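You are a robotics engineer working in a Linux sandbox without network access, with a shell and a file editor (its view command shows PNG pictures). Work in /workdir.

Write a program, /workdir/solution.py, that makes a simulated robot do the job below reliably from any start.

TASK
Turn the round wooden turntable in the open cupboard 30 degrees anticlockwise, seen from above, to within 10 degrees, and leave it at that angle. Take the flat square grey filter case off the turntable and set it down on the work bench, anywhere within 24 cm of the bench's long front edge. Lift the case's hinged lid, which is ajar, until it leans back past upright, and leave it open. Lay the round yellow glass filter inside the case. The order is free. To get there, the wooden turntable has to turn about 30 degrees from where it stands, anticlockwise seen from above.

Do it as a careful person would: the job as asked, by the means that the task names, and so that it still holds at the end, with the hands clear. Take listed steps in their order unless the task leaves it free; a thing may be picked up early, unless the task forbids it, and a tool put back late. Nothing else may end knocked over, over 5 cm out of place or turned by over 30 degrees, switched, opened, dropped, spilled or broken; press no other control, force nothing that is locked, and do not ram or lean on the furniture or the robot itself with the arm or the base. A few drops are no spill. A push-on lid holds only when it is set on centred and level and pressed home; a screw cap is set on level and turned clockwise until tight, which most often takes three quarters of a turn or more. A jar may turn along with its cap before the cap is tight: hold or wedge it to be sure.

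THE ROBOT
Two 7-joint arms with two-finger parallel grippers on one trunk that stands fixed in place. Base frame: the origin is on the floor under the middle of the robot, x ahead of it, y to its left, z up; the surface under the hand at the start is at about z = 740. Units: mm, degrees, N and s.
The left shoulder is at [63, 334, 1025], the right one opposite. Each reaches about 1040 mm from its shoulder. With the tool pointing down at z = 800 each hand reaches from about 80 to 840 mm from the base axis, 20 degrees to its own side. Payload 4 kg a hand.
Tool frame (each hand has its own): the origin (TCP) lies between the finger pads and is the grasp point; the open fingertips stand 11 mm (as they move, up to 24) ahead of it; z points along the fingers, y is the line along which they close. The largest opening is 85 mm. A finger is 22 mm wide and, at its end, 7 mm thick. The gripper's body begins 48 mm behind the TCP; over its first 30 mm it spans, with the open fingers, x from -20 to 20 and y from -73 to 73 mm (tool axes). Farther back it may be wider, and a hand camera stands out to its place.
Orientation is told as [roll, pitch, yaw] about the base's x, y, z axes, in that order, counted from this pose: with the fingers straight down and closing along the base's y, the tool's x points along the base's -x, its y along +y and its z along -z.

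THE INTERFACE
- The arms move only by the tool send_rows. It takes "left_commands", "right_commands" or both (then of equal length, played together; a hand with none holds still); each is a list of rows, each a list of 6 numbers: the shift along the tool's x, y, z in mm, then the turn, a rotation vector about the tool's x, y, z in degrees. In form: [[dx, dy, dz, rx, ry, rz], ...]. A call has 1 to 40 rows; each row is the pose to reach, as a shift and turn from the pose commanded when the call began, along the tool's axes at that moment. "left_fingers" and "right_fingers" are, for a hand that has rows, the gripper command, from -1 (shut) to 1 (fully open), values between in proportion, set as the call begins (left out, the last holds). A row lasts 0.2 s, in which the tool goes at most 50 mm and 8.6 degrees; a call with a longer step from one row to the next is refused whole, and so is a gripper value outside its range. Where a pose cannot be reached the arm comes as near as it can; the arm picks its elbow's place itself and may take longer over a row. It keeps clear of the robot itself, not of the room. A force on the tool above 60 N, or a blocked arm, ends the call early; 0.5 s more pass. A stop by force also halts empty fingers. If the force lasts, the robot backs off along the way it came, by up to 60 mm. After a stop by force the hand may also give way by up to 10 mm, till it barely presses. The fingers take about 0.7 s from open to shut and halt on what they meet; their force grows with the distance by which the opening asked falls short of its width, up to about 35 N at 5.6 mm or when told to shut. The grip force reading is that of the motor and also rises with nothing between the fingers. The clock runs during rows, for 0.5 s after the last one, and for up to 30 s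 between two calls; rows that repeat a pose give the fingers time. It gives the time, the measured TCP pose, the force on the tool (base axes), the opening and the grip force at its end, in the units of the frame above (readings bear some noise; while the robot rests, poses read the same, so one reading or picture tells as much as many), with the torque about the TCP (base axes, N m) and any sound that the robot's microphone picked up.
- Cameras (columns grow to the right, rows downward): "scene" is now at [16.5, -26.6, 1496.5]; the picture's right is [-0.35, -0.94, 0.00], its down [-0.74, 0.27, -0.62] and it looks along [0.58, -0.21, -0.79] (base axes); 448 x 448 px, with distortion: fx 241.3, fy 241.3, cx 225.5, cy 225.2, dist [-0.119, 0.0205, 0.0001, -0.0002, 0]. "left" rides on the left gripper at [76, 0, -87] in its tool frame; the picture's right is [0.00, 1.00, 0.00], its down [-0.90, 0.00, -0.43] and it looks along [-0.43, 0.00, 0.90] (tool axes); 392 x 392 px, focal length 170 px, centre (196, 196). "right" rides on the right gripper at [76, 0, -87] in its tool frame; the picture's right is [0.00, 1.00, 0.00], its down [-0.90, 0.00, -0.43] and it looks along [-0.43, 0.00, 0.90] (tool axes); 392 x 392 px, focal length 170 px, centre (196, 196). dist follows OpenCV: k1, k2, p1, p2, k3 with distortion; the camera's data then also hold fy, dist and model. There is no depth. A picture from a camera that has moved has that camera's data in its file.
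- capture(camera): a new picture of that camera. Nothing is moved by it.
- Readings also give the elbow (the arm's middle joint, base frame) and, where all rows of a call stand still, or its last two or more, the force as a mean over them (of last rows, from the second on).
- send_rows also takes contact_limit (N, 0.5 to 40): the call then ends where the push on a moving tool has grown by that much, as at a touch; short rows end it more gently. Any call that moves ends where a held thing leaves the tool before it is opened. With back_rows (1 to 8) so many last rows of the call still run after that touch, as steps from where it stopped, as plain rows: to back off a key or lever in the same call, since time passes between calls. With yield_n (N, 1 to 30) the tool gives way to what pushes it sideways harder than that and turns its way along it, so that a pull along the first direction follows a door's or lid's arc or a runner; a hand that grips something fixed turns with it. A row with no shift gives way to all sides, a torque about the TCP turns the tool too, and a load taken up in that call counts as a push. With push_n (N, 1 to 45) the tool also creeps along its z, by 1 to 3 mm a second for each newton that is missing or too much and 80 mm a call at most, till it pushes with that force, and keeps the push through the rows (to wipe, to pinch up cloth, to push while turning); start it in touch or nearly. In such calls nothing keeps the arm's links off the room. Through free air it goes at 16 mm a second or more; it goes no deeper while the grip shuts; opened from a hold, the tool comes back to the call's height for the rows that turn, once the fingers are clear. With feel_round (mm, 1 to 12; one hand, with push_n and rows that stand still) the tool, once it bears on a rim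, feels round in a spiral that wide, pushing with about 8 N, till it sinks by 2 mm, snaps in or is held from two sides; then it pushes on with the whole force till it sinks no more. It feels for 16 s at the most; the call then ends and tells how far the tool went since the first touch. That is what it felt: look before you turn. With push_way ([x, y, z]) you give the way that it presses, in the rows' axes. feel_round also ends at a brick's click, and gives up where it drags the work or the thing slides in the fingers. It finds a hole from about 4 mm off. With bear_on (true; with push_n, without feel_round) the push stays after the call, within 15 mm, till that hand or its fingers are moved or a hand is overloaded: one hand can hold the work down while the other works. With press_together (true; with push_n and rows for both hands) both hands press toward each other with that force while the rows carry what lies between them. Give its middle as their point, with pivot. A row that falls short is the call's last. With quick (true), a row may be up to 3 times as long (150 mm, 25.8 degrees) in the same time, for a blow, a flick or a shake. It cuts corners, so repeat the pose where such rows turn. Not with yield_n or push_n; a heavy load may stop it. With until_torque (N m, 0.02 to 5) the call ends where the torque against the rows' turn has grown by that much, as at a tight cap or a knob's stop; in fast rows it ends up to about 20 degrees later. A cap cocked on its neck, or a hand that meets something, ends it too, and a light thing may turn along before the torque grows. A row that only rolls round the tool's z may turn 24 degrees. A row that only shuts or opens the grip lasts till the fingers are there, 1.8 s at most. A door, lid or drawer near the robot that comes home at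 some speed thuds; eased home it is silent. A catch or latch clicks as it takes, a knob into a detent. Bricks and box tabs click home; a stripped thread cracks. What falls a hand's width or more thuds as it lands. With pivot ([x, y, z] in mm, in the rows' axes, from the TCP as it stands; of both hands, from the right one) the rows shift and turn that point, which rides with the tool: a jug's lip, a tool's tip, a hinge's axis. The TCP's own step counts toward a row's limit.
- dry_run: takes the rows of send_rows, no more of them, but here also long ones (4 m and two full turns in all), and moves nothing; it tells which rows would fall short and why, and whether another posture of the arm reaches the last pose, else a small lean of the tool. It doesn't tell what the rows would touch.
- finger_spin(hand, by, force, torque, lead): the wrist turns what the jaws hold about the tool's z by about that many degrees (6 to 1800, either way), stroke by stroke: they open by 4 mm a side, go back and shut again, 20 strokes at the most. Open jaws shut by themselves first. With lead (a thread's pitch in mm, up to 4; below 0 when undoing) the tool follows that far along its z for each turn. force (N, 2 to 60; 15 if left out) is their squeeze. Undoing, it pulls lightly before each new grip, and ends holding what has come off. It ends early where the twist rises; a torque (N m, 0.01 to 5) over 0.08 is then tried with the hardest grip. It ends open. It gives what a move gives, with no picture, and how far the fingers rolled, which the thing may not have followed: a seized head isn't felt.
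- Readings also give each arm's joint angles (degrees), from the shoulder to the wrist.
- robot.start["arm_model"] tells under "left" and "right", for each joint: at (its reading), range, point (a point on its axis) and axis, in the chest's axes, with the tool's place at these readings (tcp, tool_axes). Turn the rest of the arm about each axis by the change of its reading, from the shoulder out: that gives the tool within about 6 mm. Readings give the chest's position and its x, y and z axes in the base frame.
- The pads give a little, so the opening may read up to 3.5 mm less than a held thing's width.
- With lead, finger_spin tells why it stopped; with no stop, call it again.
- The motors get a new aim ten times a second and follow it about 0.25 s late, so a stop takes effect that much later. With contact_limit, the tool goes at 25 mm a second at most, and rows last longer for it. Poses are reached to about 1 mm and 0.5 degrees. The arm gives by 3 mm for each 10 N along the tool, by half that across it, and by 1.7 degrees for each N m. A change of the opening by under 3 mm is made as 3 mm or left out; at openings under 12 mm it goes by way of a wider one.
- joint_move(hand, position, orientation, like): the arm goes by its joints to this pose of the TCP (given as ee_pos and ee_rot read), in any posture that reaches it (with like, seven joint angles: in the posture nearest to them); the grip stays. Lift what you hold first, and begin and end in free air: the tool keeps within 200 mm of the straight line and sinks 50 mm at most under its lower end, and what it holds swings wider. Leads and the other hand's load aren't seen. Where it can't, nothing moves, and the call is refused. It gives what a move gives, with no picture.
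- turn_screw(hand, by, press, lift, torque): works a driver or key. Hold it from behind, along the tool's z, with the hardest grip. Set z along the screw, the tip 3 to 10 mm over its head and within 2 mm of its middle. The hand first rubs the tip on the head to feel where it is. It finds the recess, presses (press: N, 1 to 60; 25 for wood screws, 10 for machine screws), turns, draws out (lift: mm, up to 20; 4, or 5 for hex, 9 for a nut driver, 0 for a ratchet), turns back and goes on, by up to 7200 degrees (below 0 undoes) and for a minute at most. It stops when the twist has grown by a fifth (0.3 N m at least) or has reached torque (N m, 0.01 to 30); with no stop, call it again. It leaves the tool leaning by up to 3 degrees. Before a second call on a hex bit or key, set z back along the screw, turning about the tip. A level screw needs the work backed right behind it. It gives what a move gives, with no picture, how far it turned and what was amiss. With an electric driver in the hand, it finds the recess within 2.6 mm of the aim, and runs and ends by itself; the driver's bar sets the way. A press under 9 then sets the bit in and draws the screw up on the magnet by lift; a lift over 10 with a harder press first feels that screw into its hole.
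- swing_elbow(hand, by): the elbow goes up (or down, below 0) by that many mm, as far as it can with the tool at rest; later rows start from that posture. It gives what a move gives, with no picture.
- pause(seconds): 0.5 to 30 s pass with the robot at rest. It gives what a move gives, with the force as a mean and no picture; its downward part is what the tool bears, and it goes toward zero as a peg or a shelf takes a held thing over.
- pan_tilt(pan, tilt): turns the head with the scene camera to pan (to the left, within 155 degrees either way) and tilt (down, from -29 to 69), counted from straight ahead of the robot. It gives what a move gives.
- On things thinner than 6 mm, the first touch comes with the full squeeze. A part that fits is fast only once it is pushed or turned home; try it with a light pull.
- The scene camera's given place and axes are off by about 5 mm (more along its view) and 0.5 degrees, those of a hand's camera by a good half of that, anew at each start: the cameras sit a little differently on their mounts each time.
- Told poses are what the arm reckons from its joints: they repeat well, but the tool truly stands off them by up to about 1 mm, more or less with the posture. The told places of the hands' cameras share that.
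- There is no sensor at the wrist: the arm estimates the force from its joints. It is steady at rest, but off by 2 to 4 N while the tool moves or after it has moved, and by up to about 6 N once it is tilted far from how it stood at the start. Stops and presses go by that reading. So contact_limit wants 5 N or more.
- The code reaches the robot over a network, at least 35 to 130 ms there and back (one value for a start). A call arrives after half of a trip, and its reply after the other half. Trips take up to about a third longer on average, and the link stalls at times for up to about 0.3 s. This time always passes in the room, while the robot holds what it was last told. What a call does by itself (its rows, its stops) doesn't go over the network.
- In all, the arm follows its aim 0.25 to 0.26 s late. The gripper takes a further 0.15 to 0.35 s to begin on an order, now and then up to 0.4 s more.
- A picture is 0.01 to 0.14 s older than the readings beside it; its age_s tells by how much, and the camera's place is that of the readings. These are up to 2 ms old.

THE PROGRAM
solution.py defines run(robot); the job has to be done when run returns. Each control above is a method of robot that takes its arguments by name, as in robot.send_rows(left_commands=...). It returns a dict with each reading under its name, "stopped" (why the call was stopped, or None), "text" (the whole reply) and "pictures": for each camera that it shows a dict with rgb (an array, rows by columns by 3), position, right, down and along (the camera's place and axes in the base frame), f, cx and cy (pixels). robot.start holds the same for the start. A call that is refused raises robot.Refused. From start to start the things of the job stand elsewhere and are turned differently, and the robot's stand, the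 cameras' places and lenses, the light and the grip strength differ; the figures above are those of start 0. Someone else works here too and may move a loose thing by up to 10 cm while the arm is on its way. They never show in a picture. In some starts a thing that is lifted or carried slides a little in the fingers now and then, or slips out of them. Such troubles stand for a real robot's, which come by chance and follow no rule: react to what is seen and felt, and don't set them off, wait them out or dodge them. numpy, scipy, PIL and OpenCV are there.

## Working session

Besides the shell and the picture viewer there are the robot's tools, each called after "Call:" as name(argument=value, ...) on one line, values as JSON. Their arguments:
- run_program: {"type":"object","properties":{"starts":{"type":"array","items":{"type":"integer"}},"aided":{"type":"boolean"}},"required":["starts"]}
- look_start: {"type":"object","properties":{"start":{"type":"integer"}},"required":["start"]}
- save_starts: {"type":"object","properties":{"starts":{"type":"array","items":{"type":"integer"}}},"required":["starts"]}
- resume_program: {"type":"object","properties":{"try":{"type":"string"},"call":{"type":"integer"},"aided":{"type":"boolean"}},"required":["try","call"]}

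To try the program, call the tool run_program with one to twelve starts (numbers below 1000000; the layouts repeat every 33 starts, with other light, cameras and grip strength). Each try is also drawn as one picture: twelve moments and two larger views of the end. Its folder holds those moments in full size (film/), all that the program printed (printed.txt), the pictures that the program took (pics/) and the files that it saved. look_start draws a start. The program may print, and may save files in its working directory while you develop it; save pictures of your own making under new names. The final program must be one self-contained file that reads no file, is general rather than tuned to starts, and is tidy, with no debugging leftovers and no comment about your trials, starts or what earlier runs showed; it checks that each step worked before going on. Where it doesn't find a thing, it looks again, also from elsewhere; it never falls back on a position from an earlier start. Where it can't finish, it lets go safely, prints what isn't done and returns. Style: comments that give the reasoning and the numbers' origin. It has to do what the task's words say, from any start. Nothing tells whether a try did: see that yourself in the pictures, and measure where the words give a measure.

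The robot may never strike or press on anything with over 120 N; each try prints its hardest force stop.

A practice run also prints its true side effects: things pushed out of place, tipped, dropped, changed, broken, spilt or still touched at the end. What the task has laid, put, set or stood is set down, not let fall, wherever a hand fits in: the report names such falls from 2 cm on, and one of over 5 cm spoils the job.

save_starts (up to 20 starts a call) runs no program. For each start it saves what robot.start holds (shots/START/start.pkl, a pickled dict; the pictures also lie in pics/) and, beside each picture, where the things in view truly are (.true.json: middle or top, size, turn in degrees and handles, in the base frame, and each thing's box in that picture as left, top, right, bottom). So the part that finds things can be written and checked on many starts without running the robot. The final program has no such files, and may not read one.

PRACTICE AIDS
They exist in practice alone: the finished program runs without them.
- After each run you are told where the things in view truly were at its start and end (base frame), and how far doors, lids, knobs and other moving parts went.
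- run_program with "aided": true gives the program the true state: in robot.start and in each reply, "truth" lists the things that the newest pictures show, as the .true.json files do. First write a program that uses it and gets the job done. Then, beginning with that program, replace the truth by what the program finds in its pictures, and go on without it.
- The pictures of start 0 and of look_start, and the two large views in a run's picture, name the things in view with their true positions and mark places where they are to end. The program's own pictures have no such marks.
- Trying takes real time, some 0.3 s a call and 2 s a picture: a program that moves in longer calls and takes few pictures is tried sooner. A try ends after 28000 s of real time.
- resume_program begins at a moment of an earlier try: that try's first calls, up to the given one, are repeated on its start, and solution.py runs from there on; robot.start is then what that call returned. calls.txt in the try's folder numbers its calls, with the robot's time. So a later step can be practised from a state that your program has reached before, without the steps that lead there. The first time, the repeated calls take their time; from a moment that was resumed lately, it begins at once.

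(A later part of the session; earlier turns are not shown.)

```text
truly, parts that move: wooden turntable turns from 0 (shut) to 360 (open) degrees: -0 at the start, -0 to 30.5 on the way, 30.5 at the end; grey filter case lid turns from 0 (shut) to 125 (open) degrees: 24.6 at the start, 23.8 to 118.4 on the way, 118.1 at the end; cupboard wing latch turns from 0 (shut) to 90 (open) degrees: 90 at the start, 90 to 90 on the way, 90 at the end; wide-angle lens focus ring turns from 0 (shut) to 120 (open) degrees: 0 at the start, 0 to 0 on the way, 0 at the end; right cupboard door turns from 0 (shut) to 128 (open) degrees: 128 at the start, 128 to 128 on the way, 128 at the end; ultra-wide lens focus ring turns from 0 (shut) to 120 (open) degrees: 0 at the start, 0 to 0 on the way, 0 at the end; telephoto lens aperture ring turns from 0 (shut) to 51 (open) degrees: 0 at the start, 0 to 0 on the way, 0 at the end; reportage lens focus ring turns from 0 (shut) to 120 (open) degrees: 0 at the start, 0 to 0 on the way, 0 at the end
Done: turntable at 30 degrees, lid at 120 degrees.

start 349: the program ran to its end; ended at 252 s after 111 calls; force stops 0; side effects: none; picture: runs/073_start349/film.png
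truly, at the start (base frame, mm): wooden turntable middle [910.0, -140.0, 973.0], turned to -0.0 degrees (shut 0.0, open 360.0); grey filter case middle [834.0, -35.0, 990.0], turned -135.0 degrees; bench front strip top [315.0, 50.0, 740.0], turned -90.0 degrees; grey filter case lid middle [838.0, -38.0, 1020.0], turned to 24.6 degrees (shut 0.0, open 125.0); yellow filter middle [271.0, 144.0, 743.0], turned -76.0 degrees; grey filter case top [835.0, -35.0, 986.0], turned -135.0 degrees; cupboard wing latch middle [540.0, -495.0, 1172.0], turned to 90.0 degrees (shut 0.0, open 90.0); wide-angle lens front cap middle [482.0, 118.0, 841.0], turned -70.0 degrees; wide-angle lens focus ring middle [482.0, 118.0, 804.0], turned to 0.0 degrees (shut 0.0, open 120.0); wide-angle lens middle [482.0, 118.0, 792.0], turned -70.0 degrees; right cupboard door middle [646.0, -405.0, 990.0], turned to 128.0 degrees (shut 0.0, open 128.0)
truly, at the end (base frame, mm): wooden turntable middle [910.0, -140.0, 973.0], turned to 29.2 degrees (shut 0.0, open 360.0); grey filter case middle [372.0, -326.0, 747.0], turned -178.0 degrees; bench front strip top [315.0, 50.0, 740.0], turned -90.0 degrees; grey filter case lid middle [375.0, -399.0, 798.0], turned to 117.9 degrees (shut 0.0, open 125.0); yellow filter middle [371.0, -329.0, 747.0], turned -76.0 degrees; grey filter case top [373.0, -327.0, 743.0], turned -178.0 degrees; ultra-wide lens front cap middle [480.0, -20.0, 799.0], turned -115.0 degrees; right cupboard door middle [646.0, -405.0, 990.0], turned to 128.0 degrees (shut 0.0, open 128.0); ultra-wide lens focus ring middle [480.0, -20.0, 787.0], turned to 0.0 degrees (shut 0.0, open 120.0); ultra-wide lens middle [480.0, -20.0, 771.0], turned -115.0 degrees; ultra-wide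 lens aperture ring middle [480.0, -20.0, 760.0], turned to 0.0 degrees (shut 0.0, open 51.0); reportage lens front cap middle [572.0, 50.0, 829.0], turned -82.0 degrees; camera battery middle [506.0, -541.0, 750.0], turned -70.0 degrees; wide-angle lens front cap middle [482.0, 118.0, 841.0], turned -70.0 degrees; reportage lens focus ring middle [572.0, 50.0, 799.0], turned to 0.0 degrees (shut 0.0, open 120.0)
truly, parts that move: wooden turntable turns from 0 (shut) to 360 (open) degrees: -0 at the start, -0 to 29.2 on the way, 29.2 at the end; grey filter case lid turns from 0 (shut) to 125 (open) degrees: 24.6 at the start, 23.1 to 118.1 on the way, 117.9 at the end; cupboard wing latch turns from 0 (shut) to 90 (open) degrees: 90 at the start, 90 to 90 on the way, 90 at the end; wide-angle lens focus ring turns from 0 (shut) to 120 (open) degrees: 0 at the start, 0 to 0 on the way, 0 at the end; right cupboard door turns from 0 (shut) to 128 (open) degrees: 128 at the start, 128 to 128 on the way, 128 at the end; telephoto lens aperture ring turns from 0 (shut) to 51 (open) degrees: 0 at the start, 0 to 0 on the way, 0 at the end; telephoto lens focus ring turns from 0 (shut) to 120 (open) degrees: 0 at the start, 0 to 0 on the way, 0 at the end; portrait lens focus ring turns from 0 (shut) to 120 (open) degrees: 0 at the start, 0 to 0 on the way, 0 at the end
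opening the lid: the case is no longer where it was
Done: turntable at 29 degrees, lid at 121 degrees.

start 350: the program ran to its end; ended at 214 s after 92 calls; force stops 0; side effects: none; picture: runs/073_start350/film.png
truly, at the start (base frame, mm): wooden turntable middle [910.0, -190.0, 973.0], turned to -0.0 degrees (shut 0.0, open 360.0); grey filter case middle [834.0, -85.0, 990.0], turned -135.0 degrees; bench front strip top [315.0, 0.0, 740.0], turned -90.0 degrees; grey filter case lid middle [838.0, -88.0, 1020.0], turned to 24.6 degrees (shut 0.0, open 125.0); yellow filter middle [373.0, 120.0, 743.0], turned 79.0 degrees; grey filter case top [835.0, -85.0, 986.0], turned -135.0 degrees; wide-angle lens front cap middle [482.0, 68.0, 841.0], turned -70.0 degrees; cupboard wing latch middle [540.0, -545.0, 1172.0], turned to 90.0 degrees (shut 0.0, open 90.0); wide-angle lens focus ring middle [482.0, 68.0, 804.0], turned to 0.0 degrees (shut 0.0, open 120.0); wide-angle lens middle [482.0, 68.0, 792.0], turned -70.0 degrees
truly, at the end (base frame, mm): wooden turntable middle [910.0, -190.0, 973.0], turned to 30.3 degrees (shut 0.0, open 360.0); grey filter case middle [355.0, -258.0, 747.0], turned 180.0 degrees; bench front strip top [315.0, 0.0, 740.0], turned -90.0 degrees; grey filter case lid middle [354.0, -331.0, 798.0], turned to 118.0 degrees (shut 0.0, open 125.0); yellow filter middle [355.0, -260.0, 747.0], turned 170.0 degrees; grey filter case top [355.0, -259.0, 743.0], turned 180.0 degrees; ultra-wide lens front cap middle [480.0, -70.0, 799.0], turned -115.0 degrees; ultra-wide lens focus ring middle [480.0, -70.0, 787.0], turned to 0.0 degrees (shut 0.0, open 120.0); ultra-wide lens middle [480.0, -70.0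, 771.0], turned -115.0 degrees; ultra-wide lens aperture ring middle [480.0, -70.0, 760.0], turned to 0.0 degrees (shut 0.0, open 51.0); right cupboard door middle [646.0, -455.0, 990.0], turned to 128.0 degrees (shut 0.0, open 128.0); cupboard wing latch middle [540.0, -545.0, 1172.0], turned to 90.0 degrees (shut 0.0, open 90.0); wide-angle lens front cap middle [482.0, 68.0, 841.0], turned -70.0 degrees; reportage lens front cap middle [572.0, 0.0, 829.0], turned -82.0 degrees; wide-angle lens focus ring middle [482.0, 68.0, 804.0], turned to 0.0 degrees (shut 0.0, open 120.0); reportage lens focus ring middle [572.0, 0.0, 799.0], turned to 0.0 degrees (shut 0.0, open 120.0)
truly, parts that move: wooden turntable turns from 0 (shut) to 360 (open) degrees: -0 at the start, -0 to 30.3 on the way, 30.3 at the end; grey filter case lid turns from 0 (shut) to 125 (open) degrees: 24.6 at the start, 23.8 to 118.2 on the way, 118 at the end; cupboard wing latch turns from 0 (shut) to 90 (open) degrees: 90 at the start, 90 to 90 on the way, 90 at the end; wide-angle lens focus ring turns from 0 (shut) to 120 (open) degrees: 0 at the start, 0 to 0 on the way, 0 at the end; right cupboard door turns from 0 (shut) to 128 (open) degrees: 128 at the start, 128 to 128 on the way, 128 at the end; left cupboard door turns from 0 (shut) to 125 (open) degrees: 0 at the start, 0 to 0 on the way, 0 at the end; macro lens aperture ring turns from 0 (shut) to 60 (open) degrees: 0 at the start, 0 to 0 on the way, 0 at the end; macro lens focus ring turns from 0 (shut) to 120 (open) degrees: 0 at the start, 0 to 0 on the way, 0 at the end
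Done: turntable at 30 degrees, lid at 121 degrees.

start 351: the program ran to its end; ended at 218 s after 92 calls; force stops 0; side effects: none; picture: runs/073_start351/film.png
truly, at the start (base frame, mm): wooden turntable middle [960.0, -190.0, 973.0], turned to -0.0 degrees (shut 0.0, open 360.0); grey filter case middle [884.0, -84.0, 990.0], turned -135.0 degrees; bench front strip top [365.0, 0.0, 740.0], turned -90.0 degrees; grey filter case lid middle [888.0, -88.0, 1020.0], turned to 24.6 degrees (shut 0.0, open 125.0); yellow filter middle [342.0, 70.0, 743.0], turned -71.0 degrees; grey filter case top [885.0, -85.0, 986.0], turned -135.0 degrees; wide-angle lens front cap middle [532.0, 68.0, 841.0], turned -70.0 degrees
truly, at the end (base frame, mm): wooden turntable middle [960.0, -190.0, 973.0], turned to 29.7 degrees (shut 0.0, open 360.0); grey filter case middle [401.0, -258.0, 747.0], turned 180.0 degrees; bench front strip top [365.0, 0.0, 740.0], turned -90.0 degrees; grey filter case lid middle [400.0, -331.0, 798.0], turned to 117.9 degrees (shut 0.0, open 125.0); yellow filter middle [400.0, -260.0, 747.0], turned -71.0 degrees; grey filter case top [401.0, -259.0, 743.0], turned 180.0 degrees; ultra-wide lens front cap middle [530.0, -70.0, 799.0], turned -115.0 degrees; ultra-wide lens focus ring middle [530.0, -70.0, 787.0], turned to 0.0 degrees (shut 0.0, open 120.0); ultra-wide lens middle [530.0, -70.0, 771.0], turned -115.0 degrees; ultra-wide lens aperture ring middle [530.0, -70.0, 760.0], turned to 0.0 degrees (shut 0.0, open 51.0); right cupboard door middle [696.0, -455.0, 990.0], turned to 128.0 degrees (shut 0.0, open 128.0); wide-angle lens front cap middle [532.0, 68.0, 841.0], turned -70.0 degrees; reportage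 lens front cap middle [622.0, 0.0, 829.0], turned -82.0 degrees; wide-angle lens focus ring middle [532.0, 68.0, 804.0], turned to 0.0 degrees (shut 0.0, open 120.0); reportage lens focus ring middle [622.0, 0.0, 799.0], turned to 0.0 degrees (shut 0.0, open 120.0); wide-angle lens middle [532.0, 68.0, 792.0], turned -70.0 degrees
truly, parts that move: wooden turntable turns from 0 (shut) to 360 (open) degrees: -0 at the start, -0 to 29.7 on the way, 29.7 at the end; grey filter case lid turns from 0 (shut) to 125 (open) degrees: 24.6 at the start, 24.2 to 117.9 on the way, 117.9 at the end; cupboard wing latch turns from 0 (shut) to 90 (open) degrees: 90 at the start, 90 to 90 on the way, 90 at the end; right cupboard door turns from 0 (shut) to 128 (open) degrees: 128 at the start, 128 to 128 on the way, 128 at the end; telephoto lens aperture ring turns from 0 (shut) to 51 (open) degrees: 0 at the start, 0 to 0 on the way, 0 at the end; ultra-wide lens focus ring turns from 0 (shut) to 120 (open) degrees: 0 at the start, 0 to 0 on the way, 0 at the end; telephoto lens focus ring turns from 0 (shut) to 120 (open) degrees: 0 at the start, 0 to 0 on the way, 0 at the end; portrait lens focus ring turns from 0 (shut) to 120 (open) degrees: 0 at the start, 0 to 0 on the way, 0 at the end
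Done: turntable at 30 degrees, lid at 120 degrees.

start 352: the program ran to its end; ended at 2650 s after 431 calls; force stops 0; side effects: filter case is still touched; picture: runs/073_start352/film.png
truly, at the start (base frame, mm): wooden turntable middle [910.0, -140.0, 973.0], turned to -0.0 degrees (shut 0.0, open 360.0); grey filter case middle [834.0, -35.0, 990.0], turned -135.0 degrees; bench front strip top [315.0, 50.0, 740.0], turned -90.0 degrees; grey filter case lid middle [838.0, -38.0, 1020.0], turned to 24.6 degrees (shut 0.0, open 125.0); yellow filter middle [374.0, 85.0, 743.0], turned 153.0 degrees; grey filter case top [835.0, -35.0, 986.0], turned -135.0 degrees; wide-angle lens front cap middle [482.0, 118.0, 841.0], turned -70.0 degrees; wide-angle lens focus ring middle [482.0, 118.0, 804.0], turned to 0.0 degrees (shut 0.0, open 120.0); wide-angle lens middle [482.0, 118.0, 792.0], turned -70.0 degrees; right cupboard door middle [646.0, -405.0, 990.0], turned to 128.0 degrees (shut 0.0, open 128.0)
truly, at the end (base frame, mm): wooden turntable middle [910.0, -140.0, 973.0], turned to 29.5 degrees (shut 0.0, open 360.0); grey filter case middle [153.0, -287.0, 747.0], turned 11.0 degrees; bench front strip top [315.0, 50.0, 740.0], turned -90.0 degrees; grey filter case lid middle [153.0, -287.0, 756.0], turned to -0.0 degrees (shut 0.0, open 125.0); yellow filter middle [374.0, 85.0, 743.0], turned 153.0 degrees; grey filter case top [153.0, -286.0, 743.0], turned 11.0 degrees; ultra-wide lens front cap middle [480.0, -20.0, 799.0], turned -115.0 degrees; ultra-wide lens focus ring middle [480.0, -20.0, 787.0], turned to 0.0 degrees (shut 0.0, open 120.0); right cupboard door middle [646.0, -405.0, 990.0], turned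 to 128.0 degrees (shut 0.0, open 128.0); ultra-wide lens middle [480.0, -20.0, 771.0], turned -115.0 degrees; ultra-wide lens aperture ring middle [480.0, -20.0, 760.0], turned to 0.0 degrees (shut 0.0, open 51.0); reportage lens front cap middle [572.0, 50.0, 829.0], turned -82.0 degrees; camera battery middle [506.0, -541.0, 750.0], turned -70.0 degrees; wide-angle lens front cap middle [482.0, 118.0, 841.0], turned -70.0 degrees
truly, parts that move: wooden turntable turns from 0 (shut) to 360 (open) degrees: -0 at the start, -0 to 29.5 on the way, 29.5 at the end; grey filter case lid turns from 0 (shut) to 125 (open) degrees: 24.6 at the start, -0 to 24.6 on the way, -0 at the end; wide-angle lens focus ring turns from 0 (shut) to 120 (open) degrees: 0 at the start, 0 to 0 on the way, 0 at the end; right cupboard door turns from 0 (shut) to 128 (open) degrees: 128 at the start, 128 to 128 on the way, 128 at the end; cupboard wing latch turns from 0 (shut) to 90 (open) degrees: 90 at the start, 90 to 90 on the way, 90 at the end; telephoto lens aperture ring turns from 0 (shut) to 51 (open) degrees: 0 at the start, 0 to 0 on the way, 0 at the end; telephoto lens focus ring turns from 0 (shut) to 120 (open) degrees: 0 at the start, 0 to 0 on the way, 0 at the end; portrait lens focus ring turns from 0 (shut) to 120 (open) degrees: 0 at the start, 0 to 0 on the way, 0 at the end
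setting the case on the bench: stopped in row 18 (right hand): the held thing left the tool; the commanded pose is now the measured one
setting the case on the bench: the case's lid is down
setting the case on the bench: the case's lid is down
setting the case on the bench: the case's lid is down
setting the case on the bench: the case is nowhere to be seen
setting the case on the bench: the case is nowhere to be seen
setting the case on the bench: the case is nowhere to be seen
setting the case on the bench: the case is nowhere to be seen
setting the case on the bench: the case is nowhere to be seen
setting the case on the bench: the case is nowhere to be seen
Not done: setting the case on the bench, opening the lid, laying the filter in the case

start 353: the program ran to its end; ended at 3335 s after 394 calls; force stops 0; side effects: filter case tipped; filter case lid is still touched; picture: runs/073_start353/film.png
truly, at the start (base frame, mm): wooden turntable middle [910.0, -190.0, 973.0], turned to -0.0 degrees (shut 0.0, open 360.0); grey filter case middle [848.0, -123.0, 990.0], turned -4.0 degrees; bench front strip top [315.0, 0.0, 740.0], turned -90.0 degrees; grey filter case lid middle [848.0, -118.0, 1020.0], turned to 24.6 degrees (shut 0.0, open 125.0); yellow filter middle [221.0, 22.0, 743.0], turned 168.0 degrees; grey filter case top [848.0, -122.0, 986.0], turned -4.0 degrees; wide-angle lens front cap middle [482.0, 68.0, 841.0], turned -70.0 degrees; wide-angle lens focus ring middle [482.0, 68.0, 804.0], turned to 0.0 degrees (shut 0.0, open 120.0); wide-angle lens middle [482.0, 68.0, 792.0], turned -70.0 degrees; reportage lens front cap middle [572.0, 0.0, 829.0], turned -82.0 degrees; ultra-wide lens front cap middle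 [480.0, -70.0, 799.0], turned -115.0 degrees
truly, at the end (base frame, mm): wooden turntable middle [910.0, -190.0, 973.0], turned to 29.1 degrees (shut 0.0, open 360.0); grey filter case middle [176.0, -354.0, 754.0], turned -109.0 degrees; bench front strip top [315.0, 0.0, 740.0], turned -90.0 degrees; grey filter case lid middle [177.0, -354.0, 742.0], turned to 2.6 degrees (shut 0.0, open 125.0); yellow filter middle [221.0, 22.0, 743.0], turned 168.0 degrees; grey filter case top [175.0, -353.0, 758.0], turned -109.0 degrees; ultra-wide lens front cap middle [480.0, -70.0, 799.0], turned -115.0 degrees; ultra-wide lens focus ring middle [480.0, -70.0, 787.0], turned to 0.0 degrees (shut 0.0, open 120.0); ultra-wide lens middle [480.0, -70.0, 771.0], turned -115.0 degrees; ultra-wide lens aperture ring middle [480.0, -70.0, 760.0], turned to 0.0 degrees (shut 0.0, open 51.0); right cupboard door middle [646.0, -455.0, 990.0], turned to 128.0 degrees (shut 0.0, open 128.0); wide-angle lens front cap middle [482.0, 68.0, 841.0], turned -70.0 degrees; reportage lens front cap middle [572.0, 0.0, 829.0], turned -82.0 degrees; wide-angle lens focus ring middle [482.0, 68.0, 804.0], turned to 0.0 degrees (shut 0.0, open 120.0); reportage lens focus ring middle [572.0, 0.0, 799.0], turned to 0.0 degrees (shut 0.0, open 120.0); wide-angle lens middle [482.0, 68.0, 792.0], turned -70.0 degrees
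truly, parts that move: wooden turntable turns from 0 (shut) to 360 (open) degrees: -0 at the start, -0 to 29.1 on the way, 29.1 at the end; grey filter case lid turns from 0 (shut) to 125 (open) degrees: 24.6 at the start, 2.6 to 24.6 on the way, 2.6 at the end; wide-angle lens focus ring turns from 0 (shut) to 120 (open) degrees: 0 at the start, 0 to 0 on the way, 0 at the end; right cupboard door turns from 0 (shut) to 128 (open) degrees: 128 at the start, 128 to 128 on the way, 128 at the end; cupboard wing latch turns from 0 (shut) to 90 (open) degrees: 90 at the start, 90 to 90 on the way, 90 at the end; ultra-wide lens focus ring turns from 0 (shut) to 120 (open) degrees: 0 at the start, 0 to 0 on the way, 0 at the end; telephoto lens aperture ring turns from 0 (shut) to 51 (open) degrees: 0 at the start, 0 to 0 on the way, 0 at the end; left cupboard door turns from 0 (shut) to 125 (open) degrees: 0 at the start, 0 to 0 on the way, 0 at the end
setting the case on the bench: stopped in row 7 (right hand): the held thing left the tool; the commanded pose is now the measured one
setting the case on the bench: the case is nowhere to be seen
setting the case on the bench: the case is nowhere to be seen
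setting the case on the bench: the case is nowhere to be seen
setting the case on the bench: the case is nowhere to be seen
setting the case on the bench: the case is nowhere to be seen
setting the case on the bench: the case is nowhere to be seen
setting the case on the bench: the case is nowhere to be seen
setting the case on the bench: the case is nowhere to be seen
setting the case on the bench: the case is nowhere to be seen
Not done: setting the case on the bench, opening the lid, laying the filter in the case
```

View /workdir/runs/073_start352/film.png

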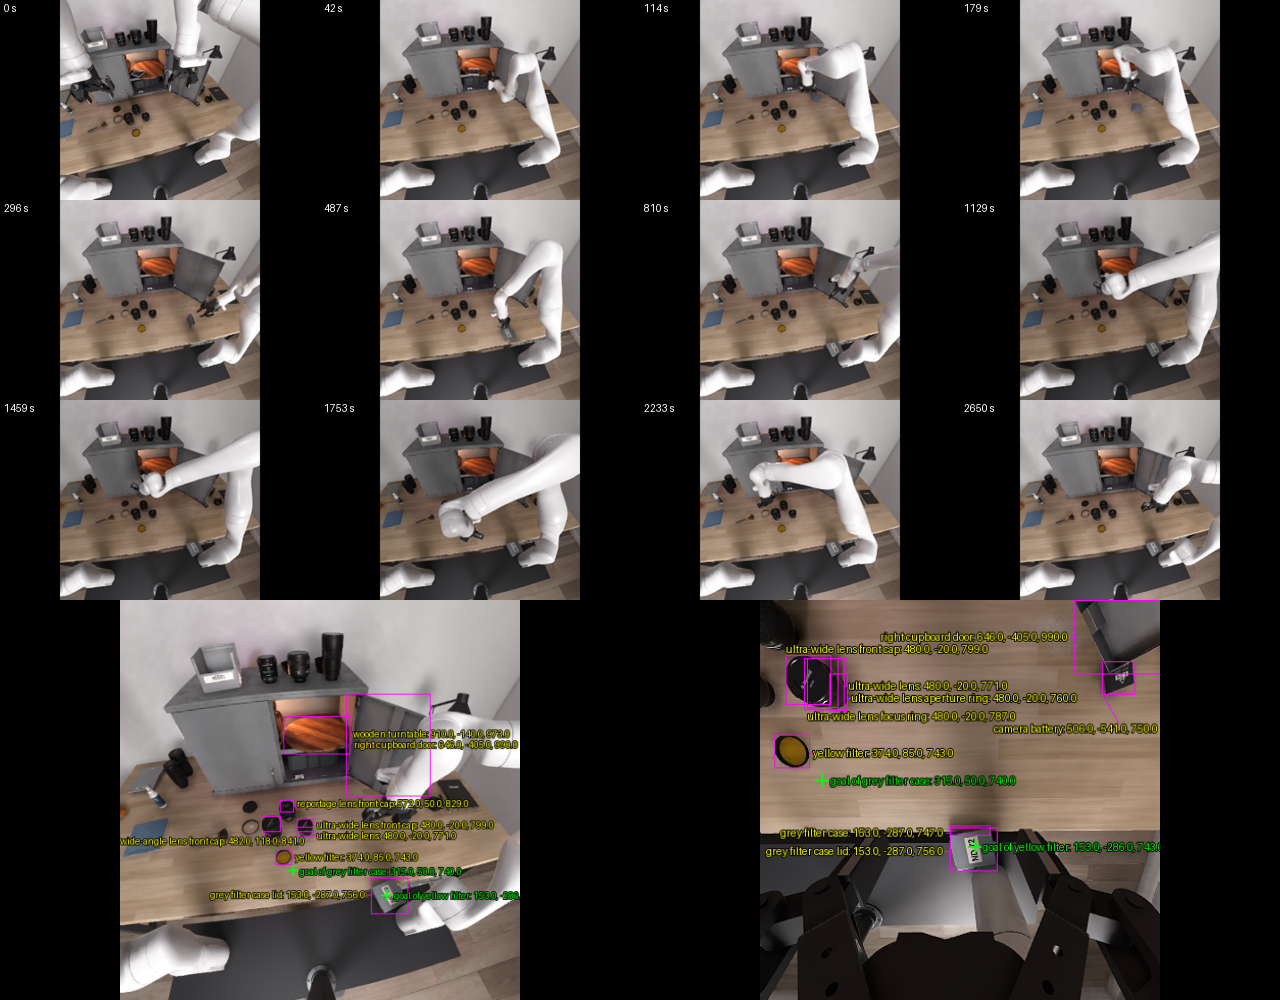

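View /workdir/runs/073_start353/film.png

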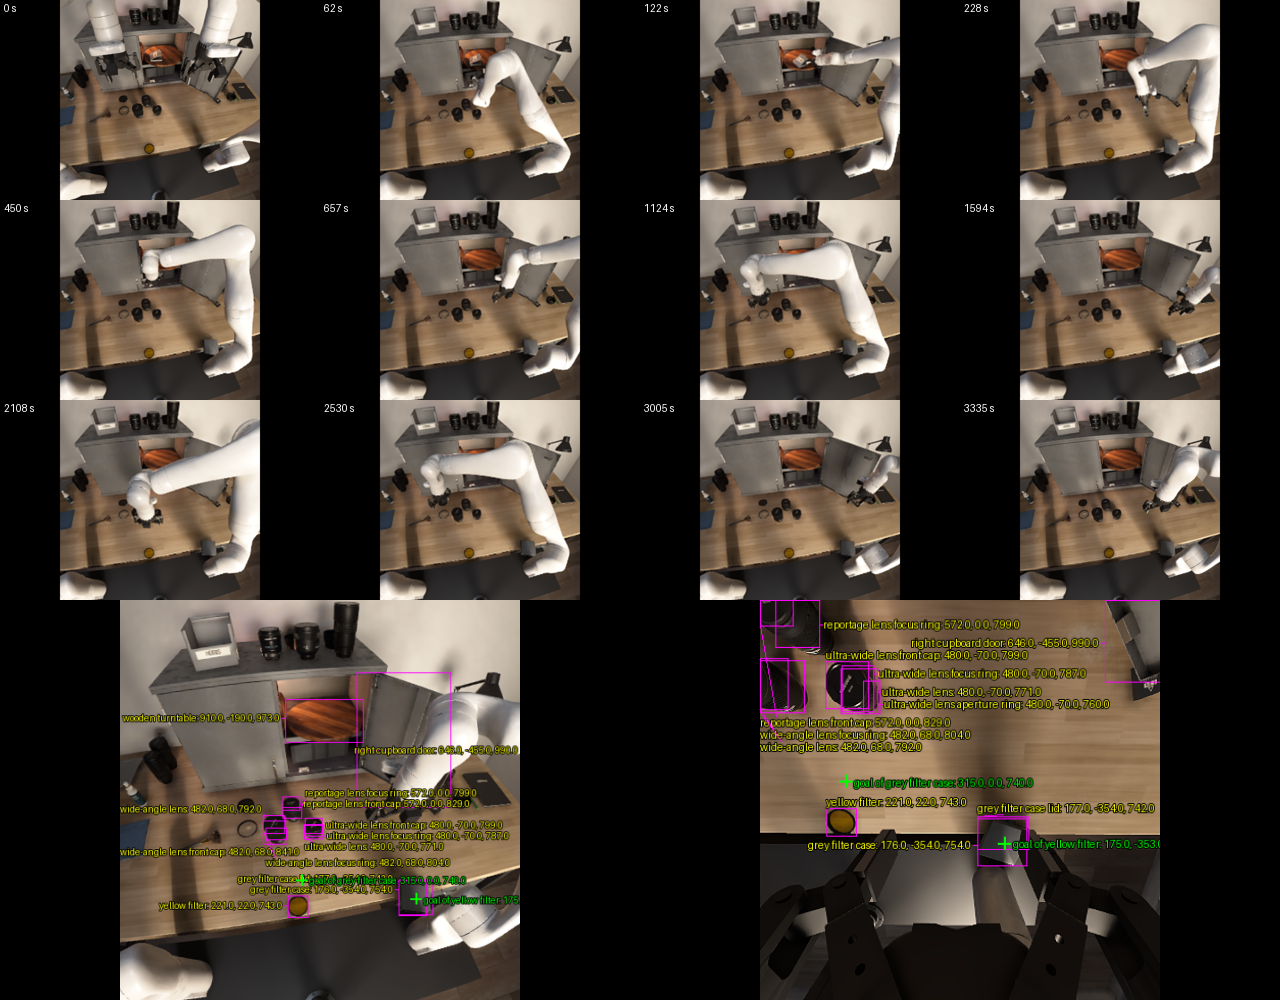

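```bash
cd /workdir; for n in 352 353; do echo == $n; sed -n 22,75p runs/073_start$n/calls.txt | tr '\n' ';'; echo; ls runs/073_start$n/pics/*.png | head -30 | xargs -n1 basename | tr '\n' ' '; echo; done
```

```text
== 352
22 52.5 s capture;23 60.6 s send_rows;24 63.0 s joint_move;25 64.6 s send_rows;26 64.7 s capture;27 67.2 s send_rows;28 67.3 s capture;29 70.2 s send_rows;30 70.2 s capture;31 72.0 s send_rows;32 73.1 s send_rows;33 77.1 s send_rows;34 78.3 s send_rows;35 79.8 s send_rows;36 81.7 s send_rows;37 84.3 s joint_move;38 86.8 s joint_move;39 89.3 s joint_move;40 89.4 s capture;41 113.7 s joint_move;42 116.6 s joint_move;43 119.5 s joint_move;44 119.5 s capture;45 125.3 s send_rows;46 127.7 s joint_move;47 129.8 s joint_move;48 131.5 s joint_move;49 134.1 s joint_move;50 136.7 s joint_move;51 139.6 s joint_move;52 148.2 s send_rows;53 149.6 s send_rows;54 150.3 s send_rows;55 151.9 s send_rows;56 153.6 s send_rows;57 156.4 s joint_move;58 159.1 s joint_move;59 161.9 s joint_move;60 164.7 s joint_move;61 167.5 s joint_move;62 167.5 s capture;63 172.4 s joint_move;64 172.4 s capture;65 179.2 s send_rows;66 182.4 s joint_move;67 185.6 s joint_move;68 185.7 s capture;69 187.6 s send_rows;70 190.1 s send_rows;71 191.7 s send_rows;72 193.0 s send_rows;73 194.4 s send_rows;74 195.7 s send_rows;75 197.3 s send_rows;
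000_left.png 000_right.png 000_scene.png 004_right.png 007_scene.png 014_right.png 030_right.png 035_right.png 038_right.png 040_right.png 054_right.png 059_right.png 082_right.png 084_right.png 089_right.png 103_right.png 115_right.png 127_right.png 154_right.png 158_right.png 166_right.png 174_right.png 177_right.png 186_right.png 200_right.png 205_right.png 220_right.png 224_right.png 228_right.png 231_right.png 
== 353
22 77.7 s capture;23 109.1 s send_rows;24 111.9 s joint_move;25 115.0 s joint_move;26 116.7 s send_rows;27 116.8 s capture;28 119.3 s send_rows;29 119.3 s capture;30 122.2 s send_rows;31 122.3 s capture;32 123.9 s send_rows;33 125.0 s send_rows;34 133.6 s send_rows;35 135.3 s send_rows;36 136.5 s send_rows;37 138.1 s send_rows;38 139.7 s send_rows;39 142.0 s joint_move;40 143.9 s joint_move;41 146.8 s joint_move;42 149.6 s joint_move;43 151.5 s joint_move;44 151.5 s capture;45 184.7 s joint_move;46 187.4 s joint_move;47 190.1 s joint_move;48 192.8 s joint_move;49 195.7 s joint_move;50 195.7 s capture;51 228.1 s joint_move;52 230.3 s joint_move;53 230.4 s capture;54 263.1 s joint_move;55 265.8 s joint_move;56 268.6 s joint_move;57 271.3 s joint_move;58 271.4 s capture;59 304.0 s joint_move;60 306.6 s joint_move;61 309.3 s joint_move;62 312.0 s joint_move;63 312.1 s capture;64 344.8 s joint_move;65 347.4 s joint_move;66 350.2 s joint_move;67 350.2 s capture;68 382.4 s joint_move;69 384.4 s joint_move;70 384.4 s capture;71 416.8 s joint_move;72 416.9 s capture;73 449.9 s joint_move;74 452.8 s joint_move;75 452.9 s capture;
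000_left.png 000_right.png 000_scene.png 004_right.png 006_scene.png 013_right.png 030_right.png 037_right.png 039_right.png 042_right.png 058_right.png 066_right.png 070_right.png 076_right.png 082_right.png 087_right.png 091_right.png 094_right.png 098_right.png 102_right.png 107_right.png 114_right.png 118_right.png 124_right.png 130_right.png 135_right.png 139_right.png 141_right.png 145_right.png 148_right.png 
```

```bash
cd /workdir && D=runs/073_start352/pics; python dev/mont.py v/a.png 1.0 4 $(ls $D/*_right.png | sed -n 8,23p); D=runs/073_start353/pics; python dev/mont.py v/b.png 1.0 4 $(ls $D/*_right.png | sed -n 7,14p); sed -n 75,190p runs/073_start352/calls.txt | awk '{printf "%s:%s:%s ", $1,$2,substr($4,1,1)}'; cat dev/src/x_dbg.py
```

```text
75:197.3:s 76:212.1:j 77:215.0:j 78:217.9:j 79:220.9:j 80:221.0:c 81:222.9:s 82:225.2:s 83:226.8:s 84:228.2:s 85:230.1:s 86:231.5:s 87:233.1:s 88:237.8:j 89:240.7:j 90:240.7:c 91:242.6:s 92:245.0:s 93:246.6:s 94:247.7:s 95:249.1:s 96:250.4:s 97:252.0:s 98:256.7:j 99:259.9:j 100:263.0:j 101:263.1:c 102:265.0:s 103:267.6:s 104:269.1:s 105:270.4:s 106:271.6:s 107:280.1:s 108:282.1:s 109:283.3:s 110:284.8:s 111:289.0:j 112:292.0:j 113:294.5:j 114:296.4:j 115:297.2:s 116:299.5:s 117:300.9:s 118:302.1:s 119:310.6:s 120:311.8:s 121:313.4:s 122:315.0:s 123:316.9:j 124:316.9:c 125:339.1:j 126:341.0:j 127:341.1:c 128:348.2:j 129:351.3:j 130:354.4:j 131:357.5:j 132:360.6:j 133:363.7:j 134:363.8:c 135:370.1:j 136:373.1:j 137:376.1:j 138:379.2:j 139:382.2:j 140:385.3:j 141:385.3:c 142:392.0:s 143:394.4:j 144:394.5:c 145:396.5:s 146:399.0:s 147:400.6:s 148:402.0:s 149:403.3:s 150:404.9:s 151:408.1:j 152:408.2:c 153:409.8:s 154:412.2:s 155:413.7:s 156:414.9:s 157:423.4:s 158:424.4:s 159:425.6:s 160:427.1:s 161:428.6:s 162:431.2:j 163:433.7:j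 164:436.2:j 165:436.2:c 166:458.1:j 167:459.7:j 168:461.1:j 169:461.2:c 170:468.8:s 171:471.0:j 172:473.8:j 173:476.7:j 174:478.6:j 175:487.2:s 176:489.2:s 177:489.9:s 178:491.5:s 179:493.1:s 180:496.3:j 181:499.5:j 182:502.7:j 183:502.8:c 184:507.2:j 185:508.1:j 186:509.6:j 187:509.6:c 188:530.3:j 189:532.7:j 190:532.8:c 
_run = run
def run(robot):
    import contextlib,traceback,pickle,time,sys,io
    np.set_printoptions(precision=1,suppress=True,linewidth=200)
    G=globals(); data=[]; K={}; S={}; t0=time.process_time(); out=sys.stdout; notes=[]
    def tr(d):
        for t in d.get('truth',[]): K[t['name']+('_top' if 'top' in t else '')]=t
    tr(robot.start)
    def fmt(x):
        if isinstance(x,Case): return f'Case({x.pose.p} f{x.facing:.1f} l{x.lid:.1f})'
        if isinstance(x,Pose): return f'Pose({x.p})'
        if isinstance(x,Plan): return f'Plan({x.way[0].p} z{x.way[0].R[:,2]} q{x.posture.round()} sp{x.spare:.0f})'
        if isinstance(x,tuple): return ' '.join(map(fmt,x))
        if isinstance(x,(float,np.floating)): return f'{x:.2f}'
        return str(x)[:150]
    def trace(owner,name,extra=None):
        f=owner[name] if isinstance(owner,dict) else getattr(owner,name)
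        def g(*a,**k):
            r=f(*a,**k); print(f'  [{time.process_time()-t0:.0f}]',name,fmt(r),extra(*a,**k) if extra else ''); return r
        owner.__setitem__(name,g) if isinstance(owner,dict) else setattr(owner,name,g)
    for n in ('camera_mount','search_case','fit_turntable','grain_direction','find_filter','find_bench_edge'): trace(G,n)
    st=lambda a,*_,**k:f"t{a.reading['clock']} {a.pose.p} gap {a.gap} F{a.reading[a.side+'_wrist_force']} q{a.posture.round()} {a.reading.get('sound','')}"
    trace(Arm,'plan'); trace(Arm,'travel',st); trace(Arm,'feel',st); trace(Arm,'lower')
    cc=Job.confirm_case; fc=G['fit_case']
    def cc2(j,*w):
        trace(G,'fit_case')
        try: return cc(j,*w)
        finally: G['fit_case']=fc
    Job.confirm_case=cc2
    for n in ('handy_angle',): trace(Job,n)
    trace(Job,'look_at_table',lambda j,*a,**k:f'turned {j.turned:.1f}')
    init=Job.__init__
    def init2(j,r): init(j,r); S['job']=j
    Job.__init__=init2
    class R:
        def __getattr__(s,n): return getattr(robot,n)
        def joint_move(s,**k):
            a=S['job'].arm; t=a.reading['clock']
            try: d=robot.joint_move(**k)
            except robot.Refused as e:
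                print('  [] JM REFUSED',np.round(k['position']),'from',a.posture.round(),'like',np.round(k['like'])); raise
            q=np.array(d['right_joint angles']); print('  [] JM',np.round(k['position']),'like',np.round(k['like']),'off',(q-k['like']).round(),'dt',round(d['clock']-t,1),'FAR' if np.abs(q-k['like']).max()>15 else '')
            return d
        def capture(s,camera):
            d=robot.capture(camera=camera); tr(d); j=S['job']
            tag='/'.join(f.name for f in traceback.extract_stack()[-5:-1] if f.name!='g')
            data.append(dict(tag=tag,cam=camera,pic=d['pictures'][camera],truth=dict(K),p=j.arm.pose.p,R=j.arm.pose.R,gap=j.arm.gap,mount=j.mount and (j.mount.p,j.mount.R)))
            g=lambda n,*k:[K[n].get(a) for a in k] if n in K else ''
            print('PIC',len(data)-1,tag,g('wooden turntable','centre','now'),g('grey filter case','centre','yaw','tilt'),g('grey filter case lid','now'),g('yellow filter','centre','tilt'))
            return d
    with open('log.txt','w') as f, contextlib.redirect_stdout(f):
        try: _run(R())
        except Exception: traceback.print_exc(file=f)
    pickle.dump(data,open('data.pkl','wb'))
    print(''.join(l for l in open('log.txt') if not l.startswith(('  [','PIC')))[-1500:])
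```

View /workdir/v/a.png

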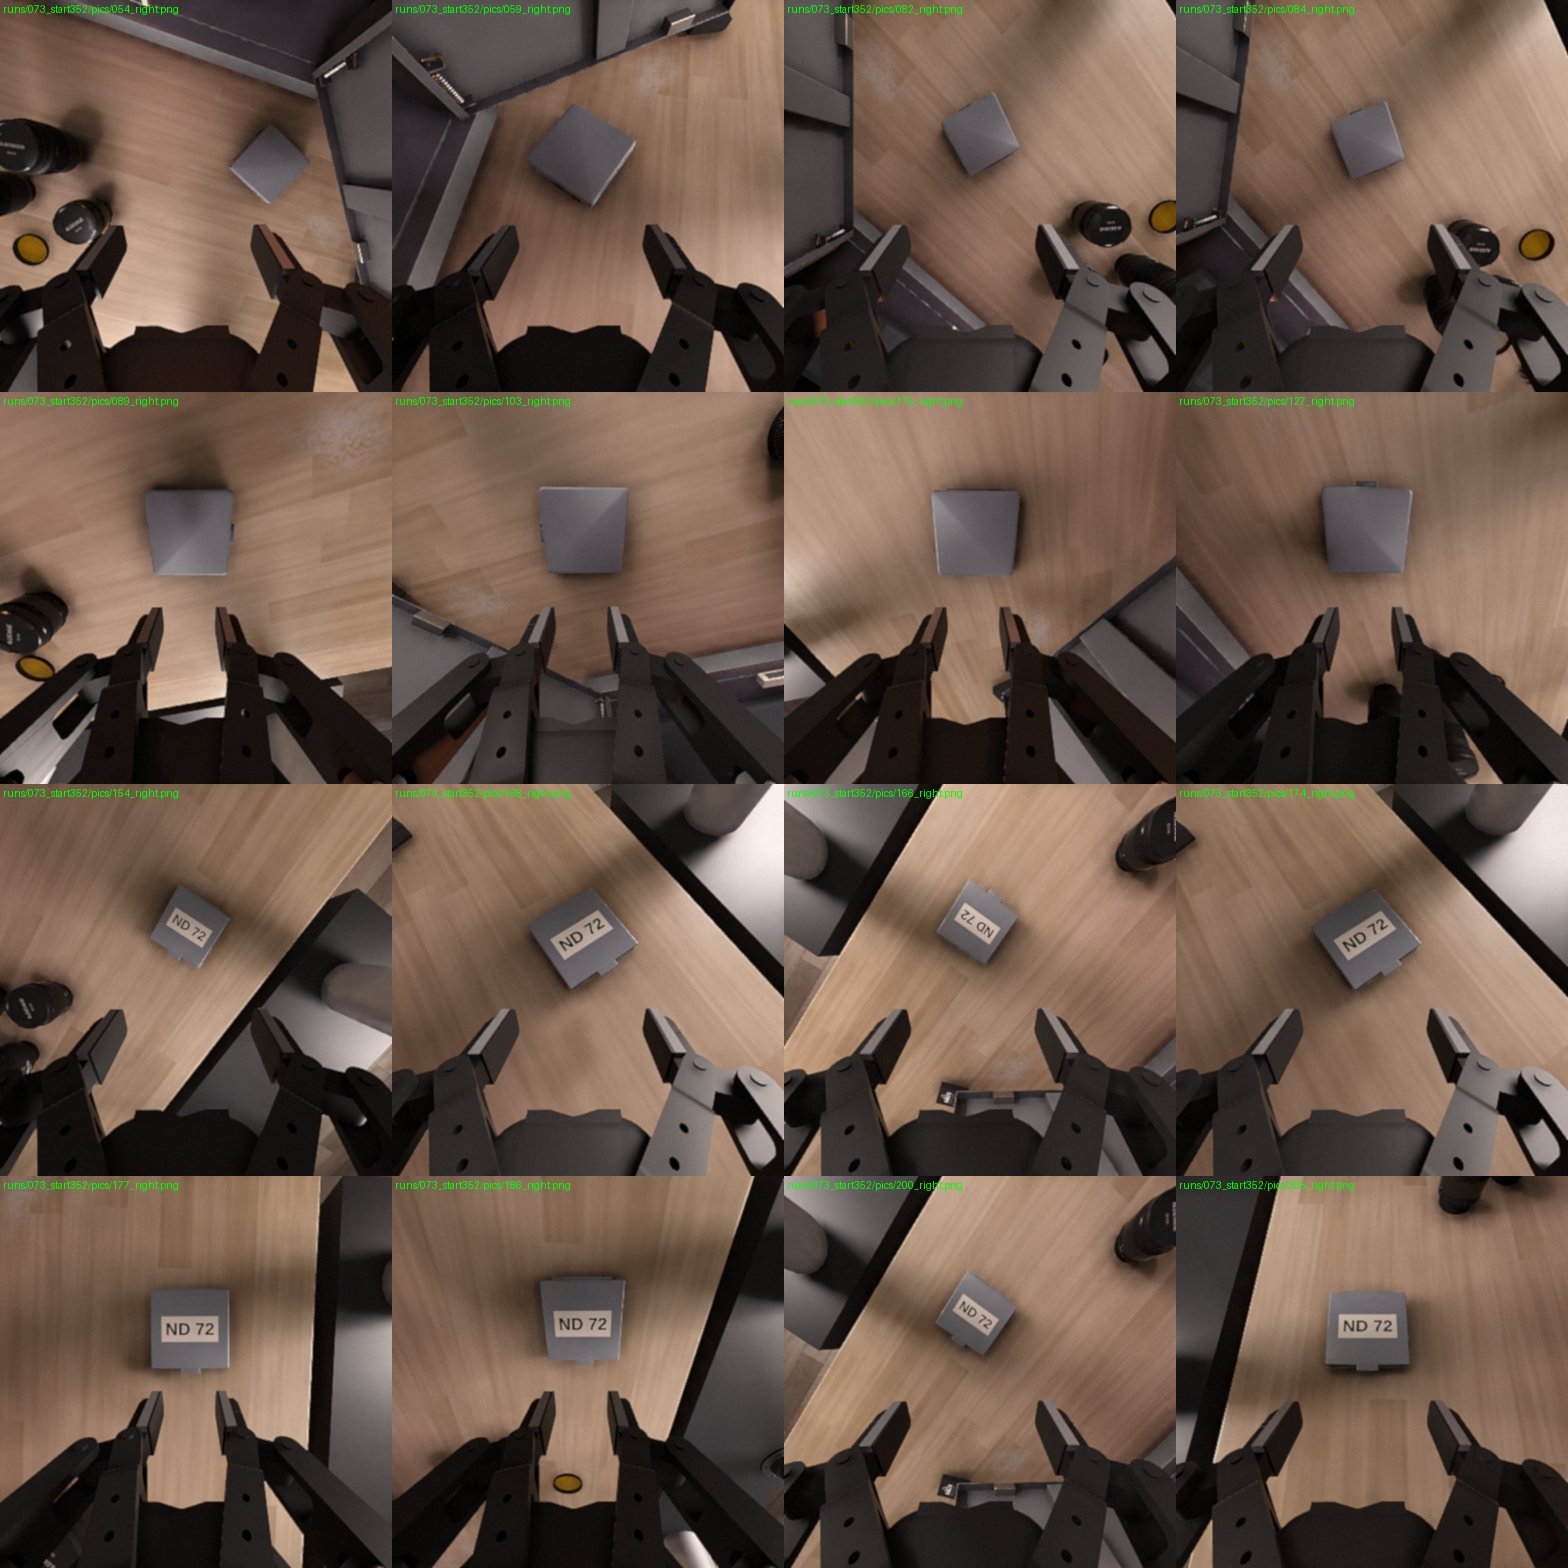

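View /workdir/v/b.png

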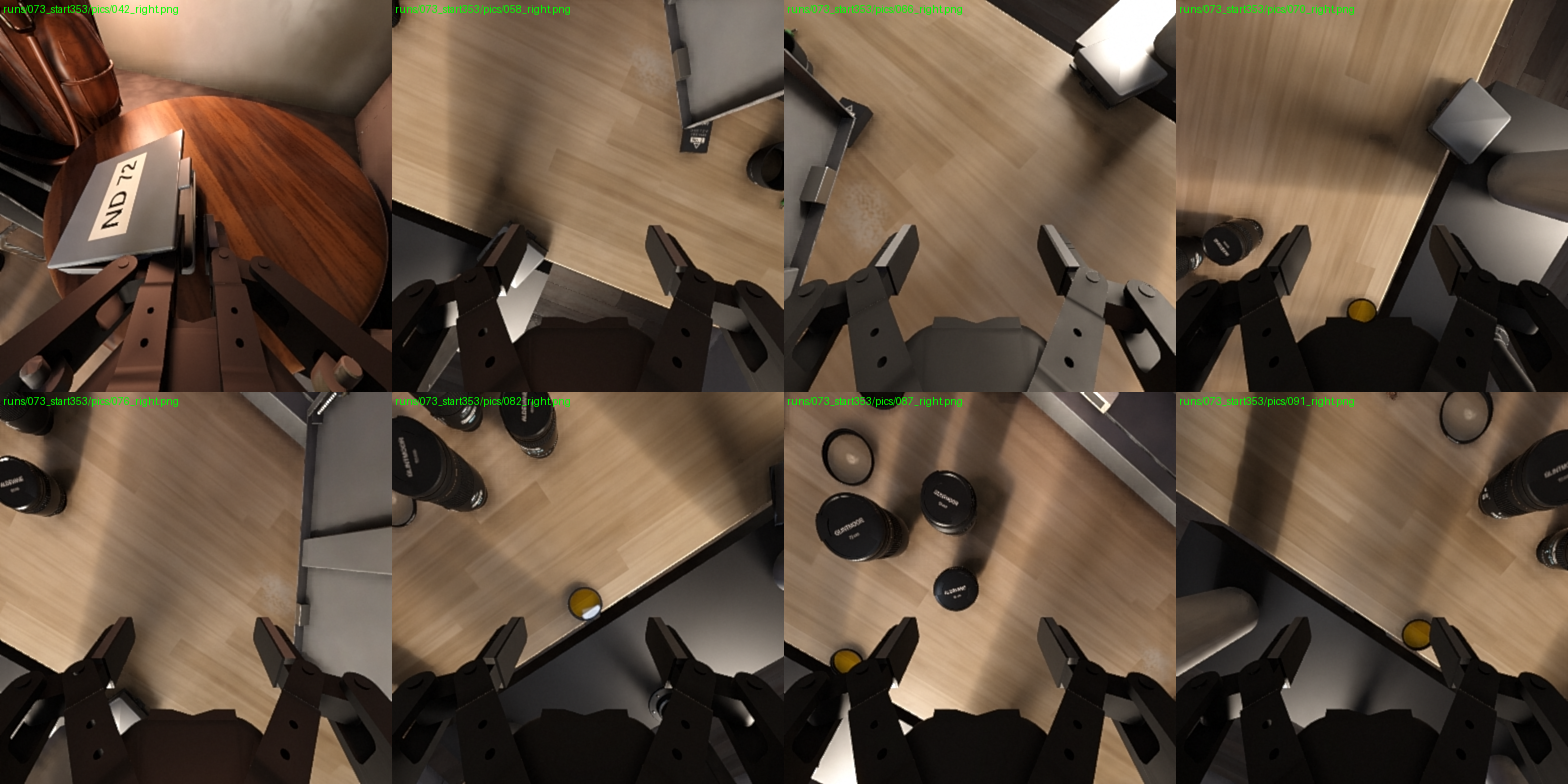

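```bash
cd /workdir && cat > solution.py <<'EOF'
def run(robot):
    s=robot.start
    print(s['right_ee_pos'],s['right_ee_rot'],s['right_finger_gap'],s.get('stopped'),s.get('sound'))
    print(s['text'][-300:])
EOF
```

```text
(no output)
```

Call:
resume_program(try="073_start352", call=40, aided=true)

```text
start 352: the program ran to its end; ended at 89 s after 0 calls; force stops 0; side effects: filter case tipped; picture: runs/074_start352/film.png
truly, at the start (base frame, mm): wooden turntable middle [910.0, -140.0, 973.0], turned to -0.0 degrees (shut 0.0, open 360.0); grey filter case middle [834.0, -35.0, 990.0], turned -135.0 degrees; bench front strip top [315.0, 50.0, 740.0], turned -90.0 degrees; grey filter case lid middle [838.0, -38.0, 1020.0], turned to 24.6 degrees (shut 0.0, open 125.0); yellow filter middle [374.0, 85.0, 743.0], turned 153.0 degrees; grey filter case top [835.0, -35.0, 986.0], turned -135.0 degrees; wide-angle lens front cap middle [482.0, 118.0, 841.0], turned -70.0 degrees; wide-angle lens focus ring middle [482.0, 118.0, 804.0], turned to 0.0 degrees (shut 0.0, open 120.0); wide-angle lens middle [482.0, 118.0, 792.0], turned -70.0 degrees; right cupboard door middle [646.0, -405.0, 990.0], turned to 128.0 degrees (shut 0.0, open 128.0)
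truly, at the end (base frame, mm): wooden turntable middle [910.0, -140.0, 973.0], turned to 29.5 degrees (shut 0.0, open 360.0); grey filter case middle [650.0, -282.0, 754.0], turned 155.0 degrees; bench front strip top [315.0, 50.0, 740.0], turned -90.0 degrees; grey filter case lid middle [650.0, -283.0, 742.0], turned to 2.6 degrees (shut 0.0, open 125.0); yellow filter middle [374.0, 85.0, 743.0], turned 153.0 degrees; grey filter case top [650.0, -282.0, 758.0], turned 155.0 degrees; ultra-wide lens front cap middle [480.0, -20.0, 799.0], turned -115.0 degrees; ultra-wide lens focus ring middle [480.0, -20.0, 787.0], turned to 0.0 degrees (shut 0.0, open 120.0); ultra-wide lens middle [480.0, -20.0, 771.0], turned -115.0 degrees; right cupboard door middle [646.0, -405.0, 990.0], turned to 128.0 degrees (shut 0.0, open 128.0); reportage lens front cap middle [572.0, 50.0, 829.0], turned -82.0 degrees; ultra-wide lens aperture ring middle [480.0, -20.0, 760.0], turned to 0.0 degrees (shut 0.0, open 51.0); reportage lens focus ring middle [572.0, 50.0, 799.0], turned to 0.0 degrees (shut 0.0, open 120.0); reportage lens middle [572.0, 50.0, 786.0], turned -82.0 degrees; rear lens cap middle [572.0, 50.0, 747.0], turned -82.0 degrees; wide-angle lens front cap middle [482.0, 118.0, 841.0], turned -70.0 degrees
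truly, parts that move: wooden turntable turns from 0 (shut) to 360 (open) degrees: -0 at the start, -0 to 29.5 on the way, 29.5 at the end; grey filter case lid turns from 0 (shut) to 125 (open) degrees: 24.6 at the start, 2.6 to 24.6 on the way, 2.6 at the end; wide-angle lens focus ring turns from 0 (shut) to 120 (open) degrees: 0 at the start, 0 to 0 on the way, 0 at the end; right cupboard door turns from 0 (shut) to 128 (open) degrees: 128 at the start, 128 to 128 on the way, 128 at the end; telephoto lens aperture ring turns from 0 (shut) to 51 (open) degrees: 0 at the start, 0 to 0 on the way, 0 at the end; telephoto lens focus ring turns from 0 (shut) to 120 (open) degrees: 0 at the start, 0 to 0 on the way, 0 at the end; portrait lens focus ring turns from 0 (shut) to 120 (open) degrees: 0 at the start, 0 to 0 on the way, 0 at the end; macro lens aperture ring turns from 0 (shut) to 60 (open) degrees: 0 at the start, 0 to 0 on the way, 0 at the end
[565.6, -174.3, 944.8] [0.0, 15.1, -162.7] 84.8 None None
taken
```

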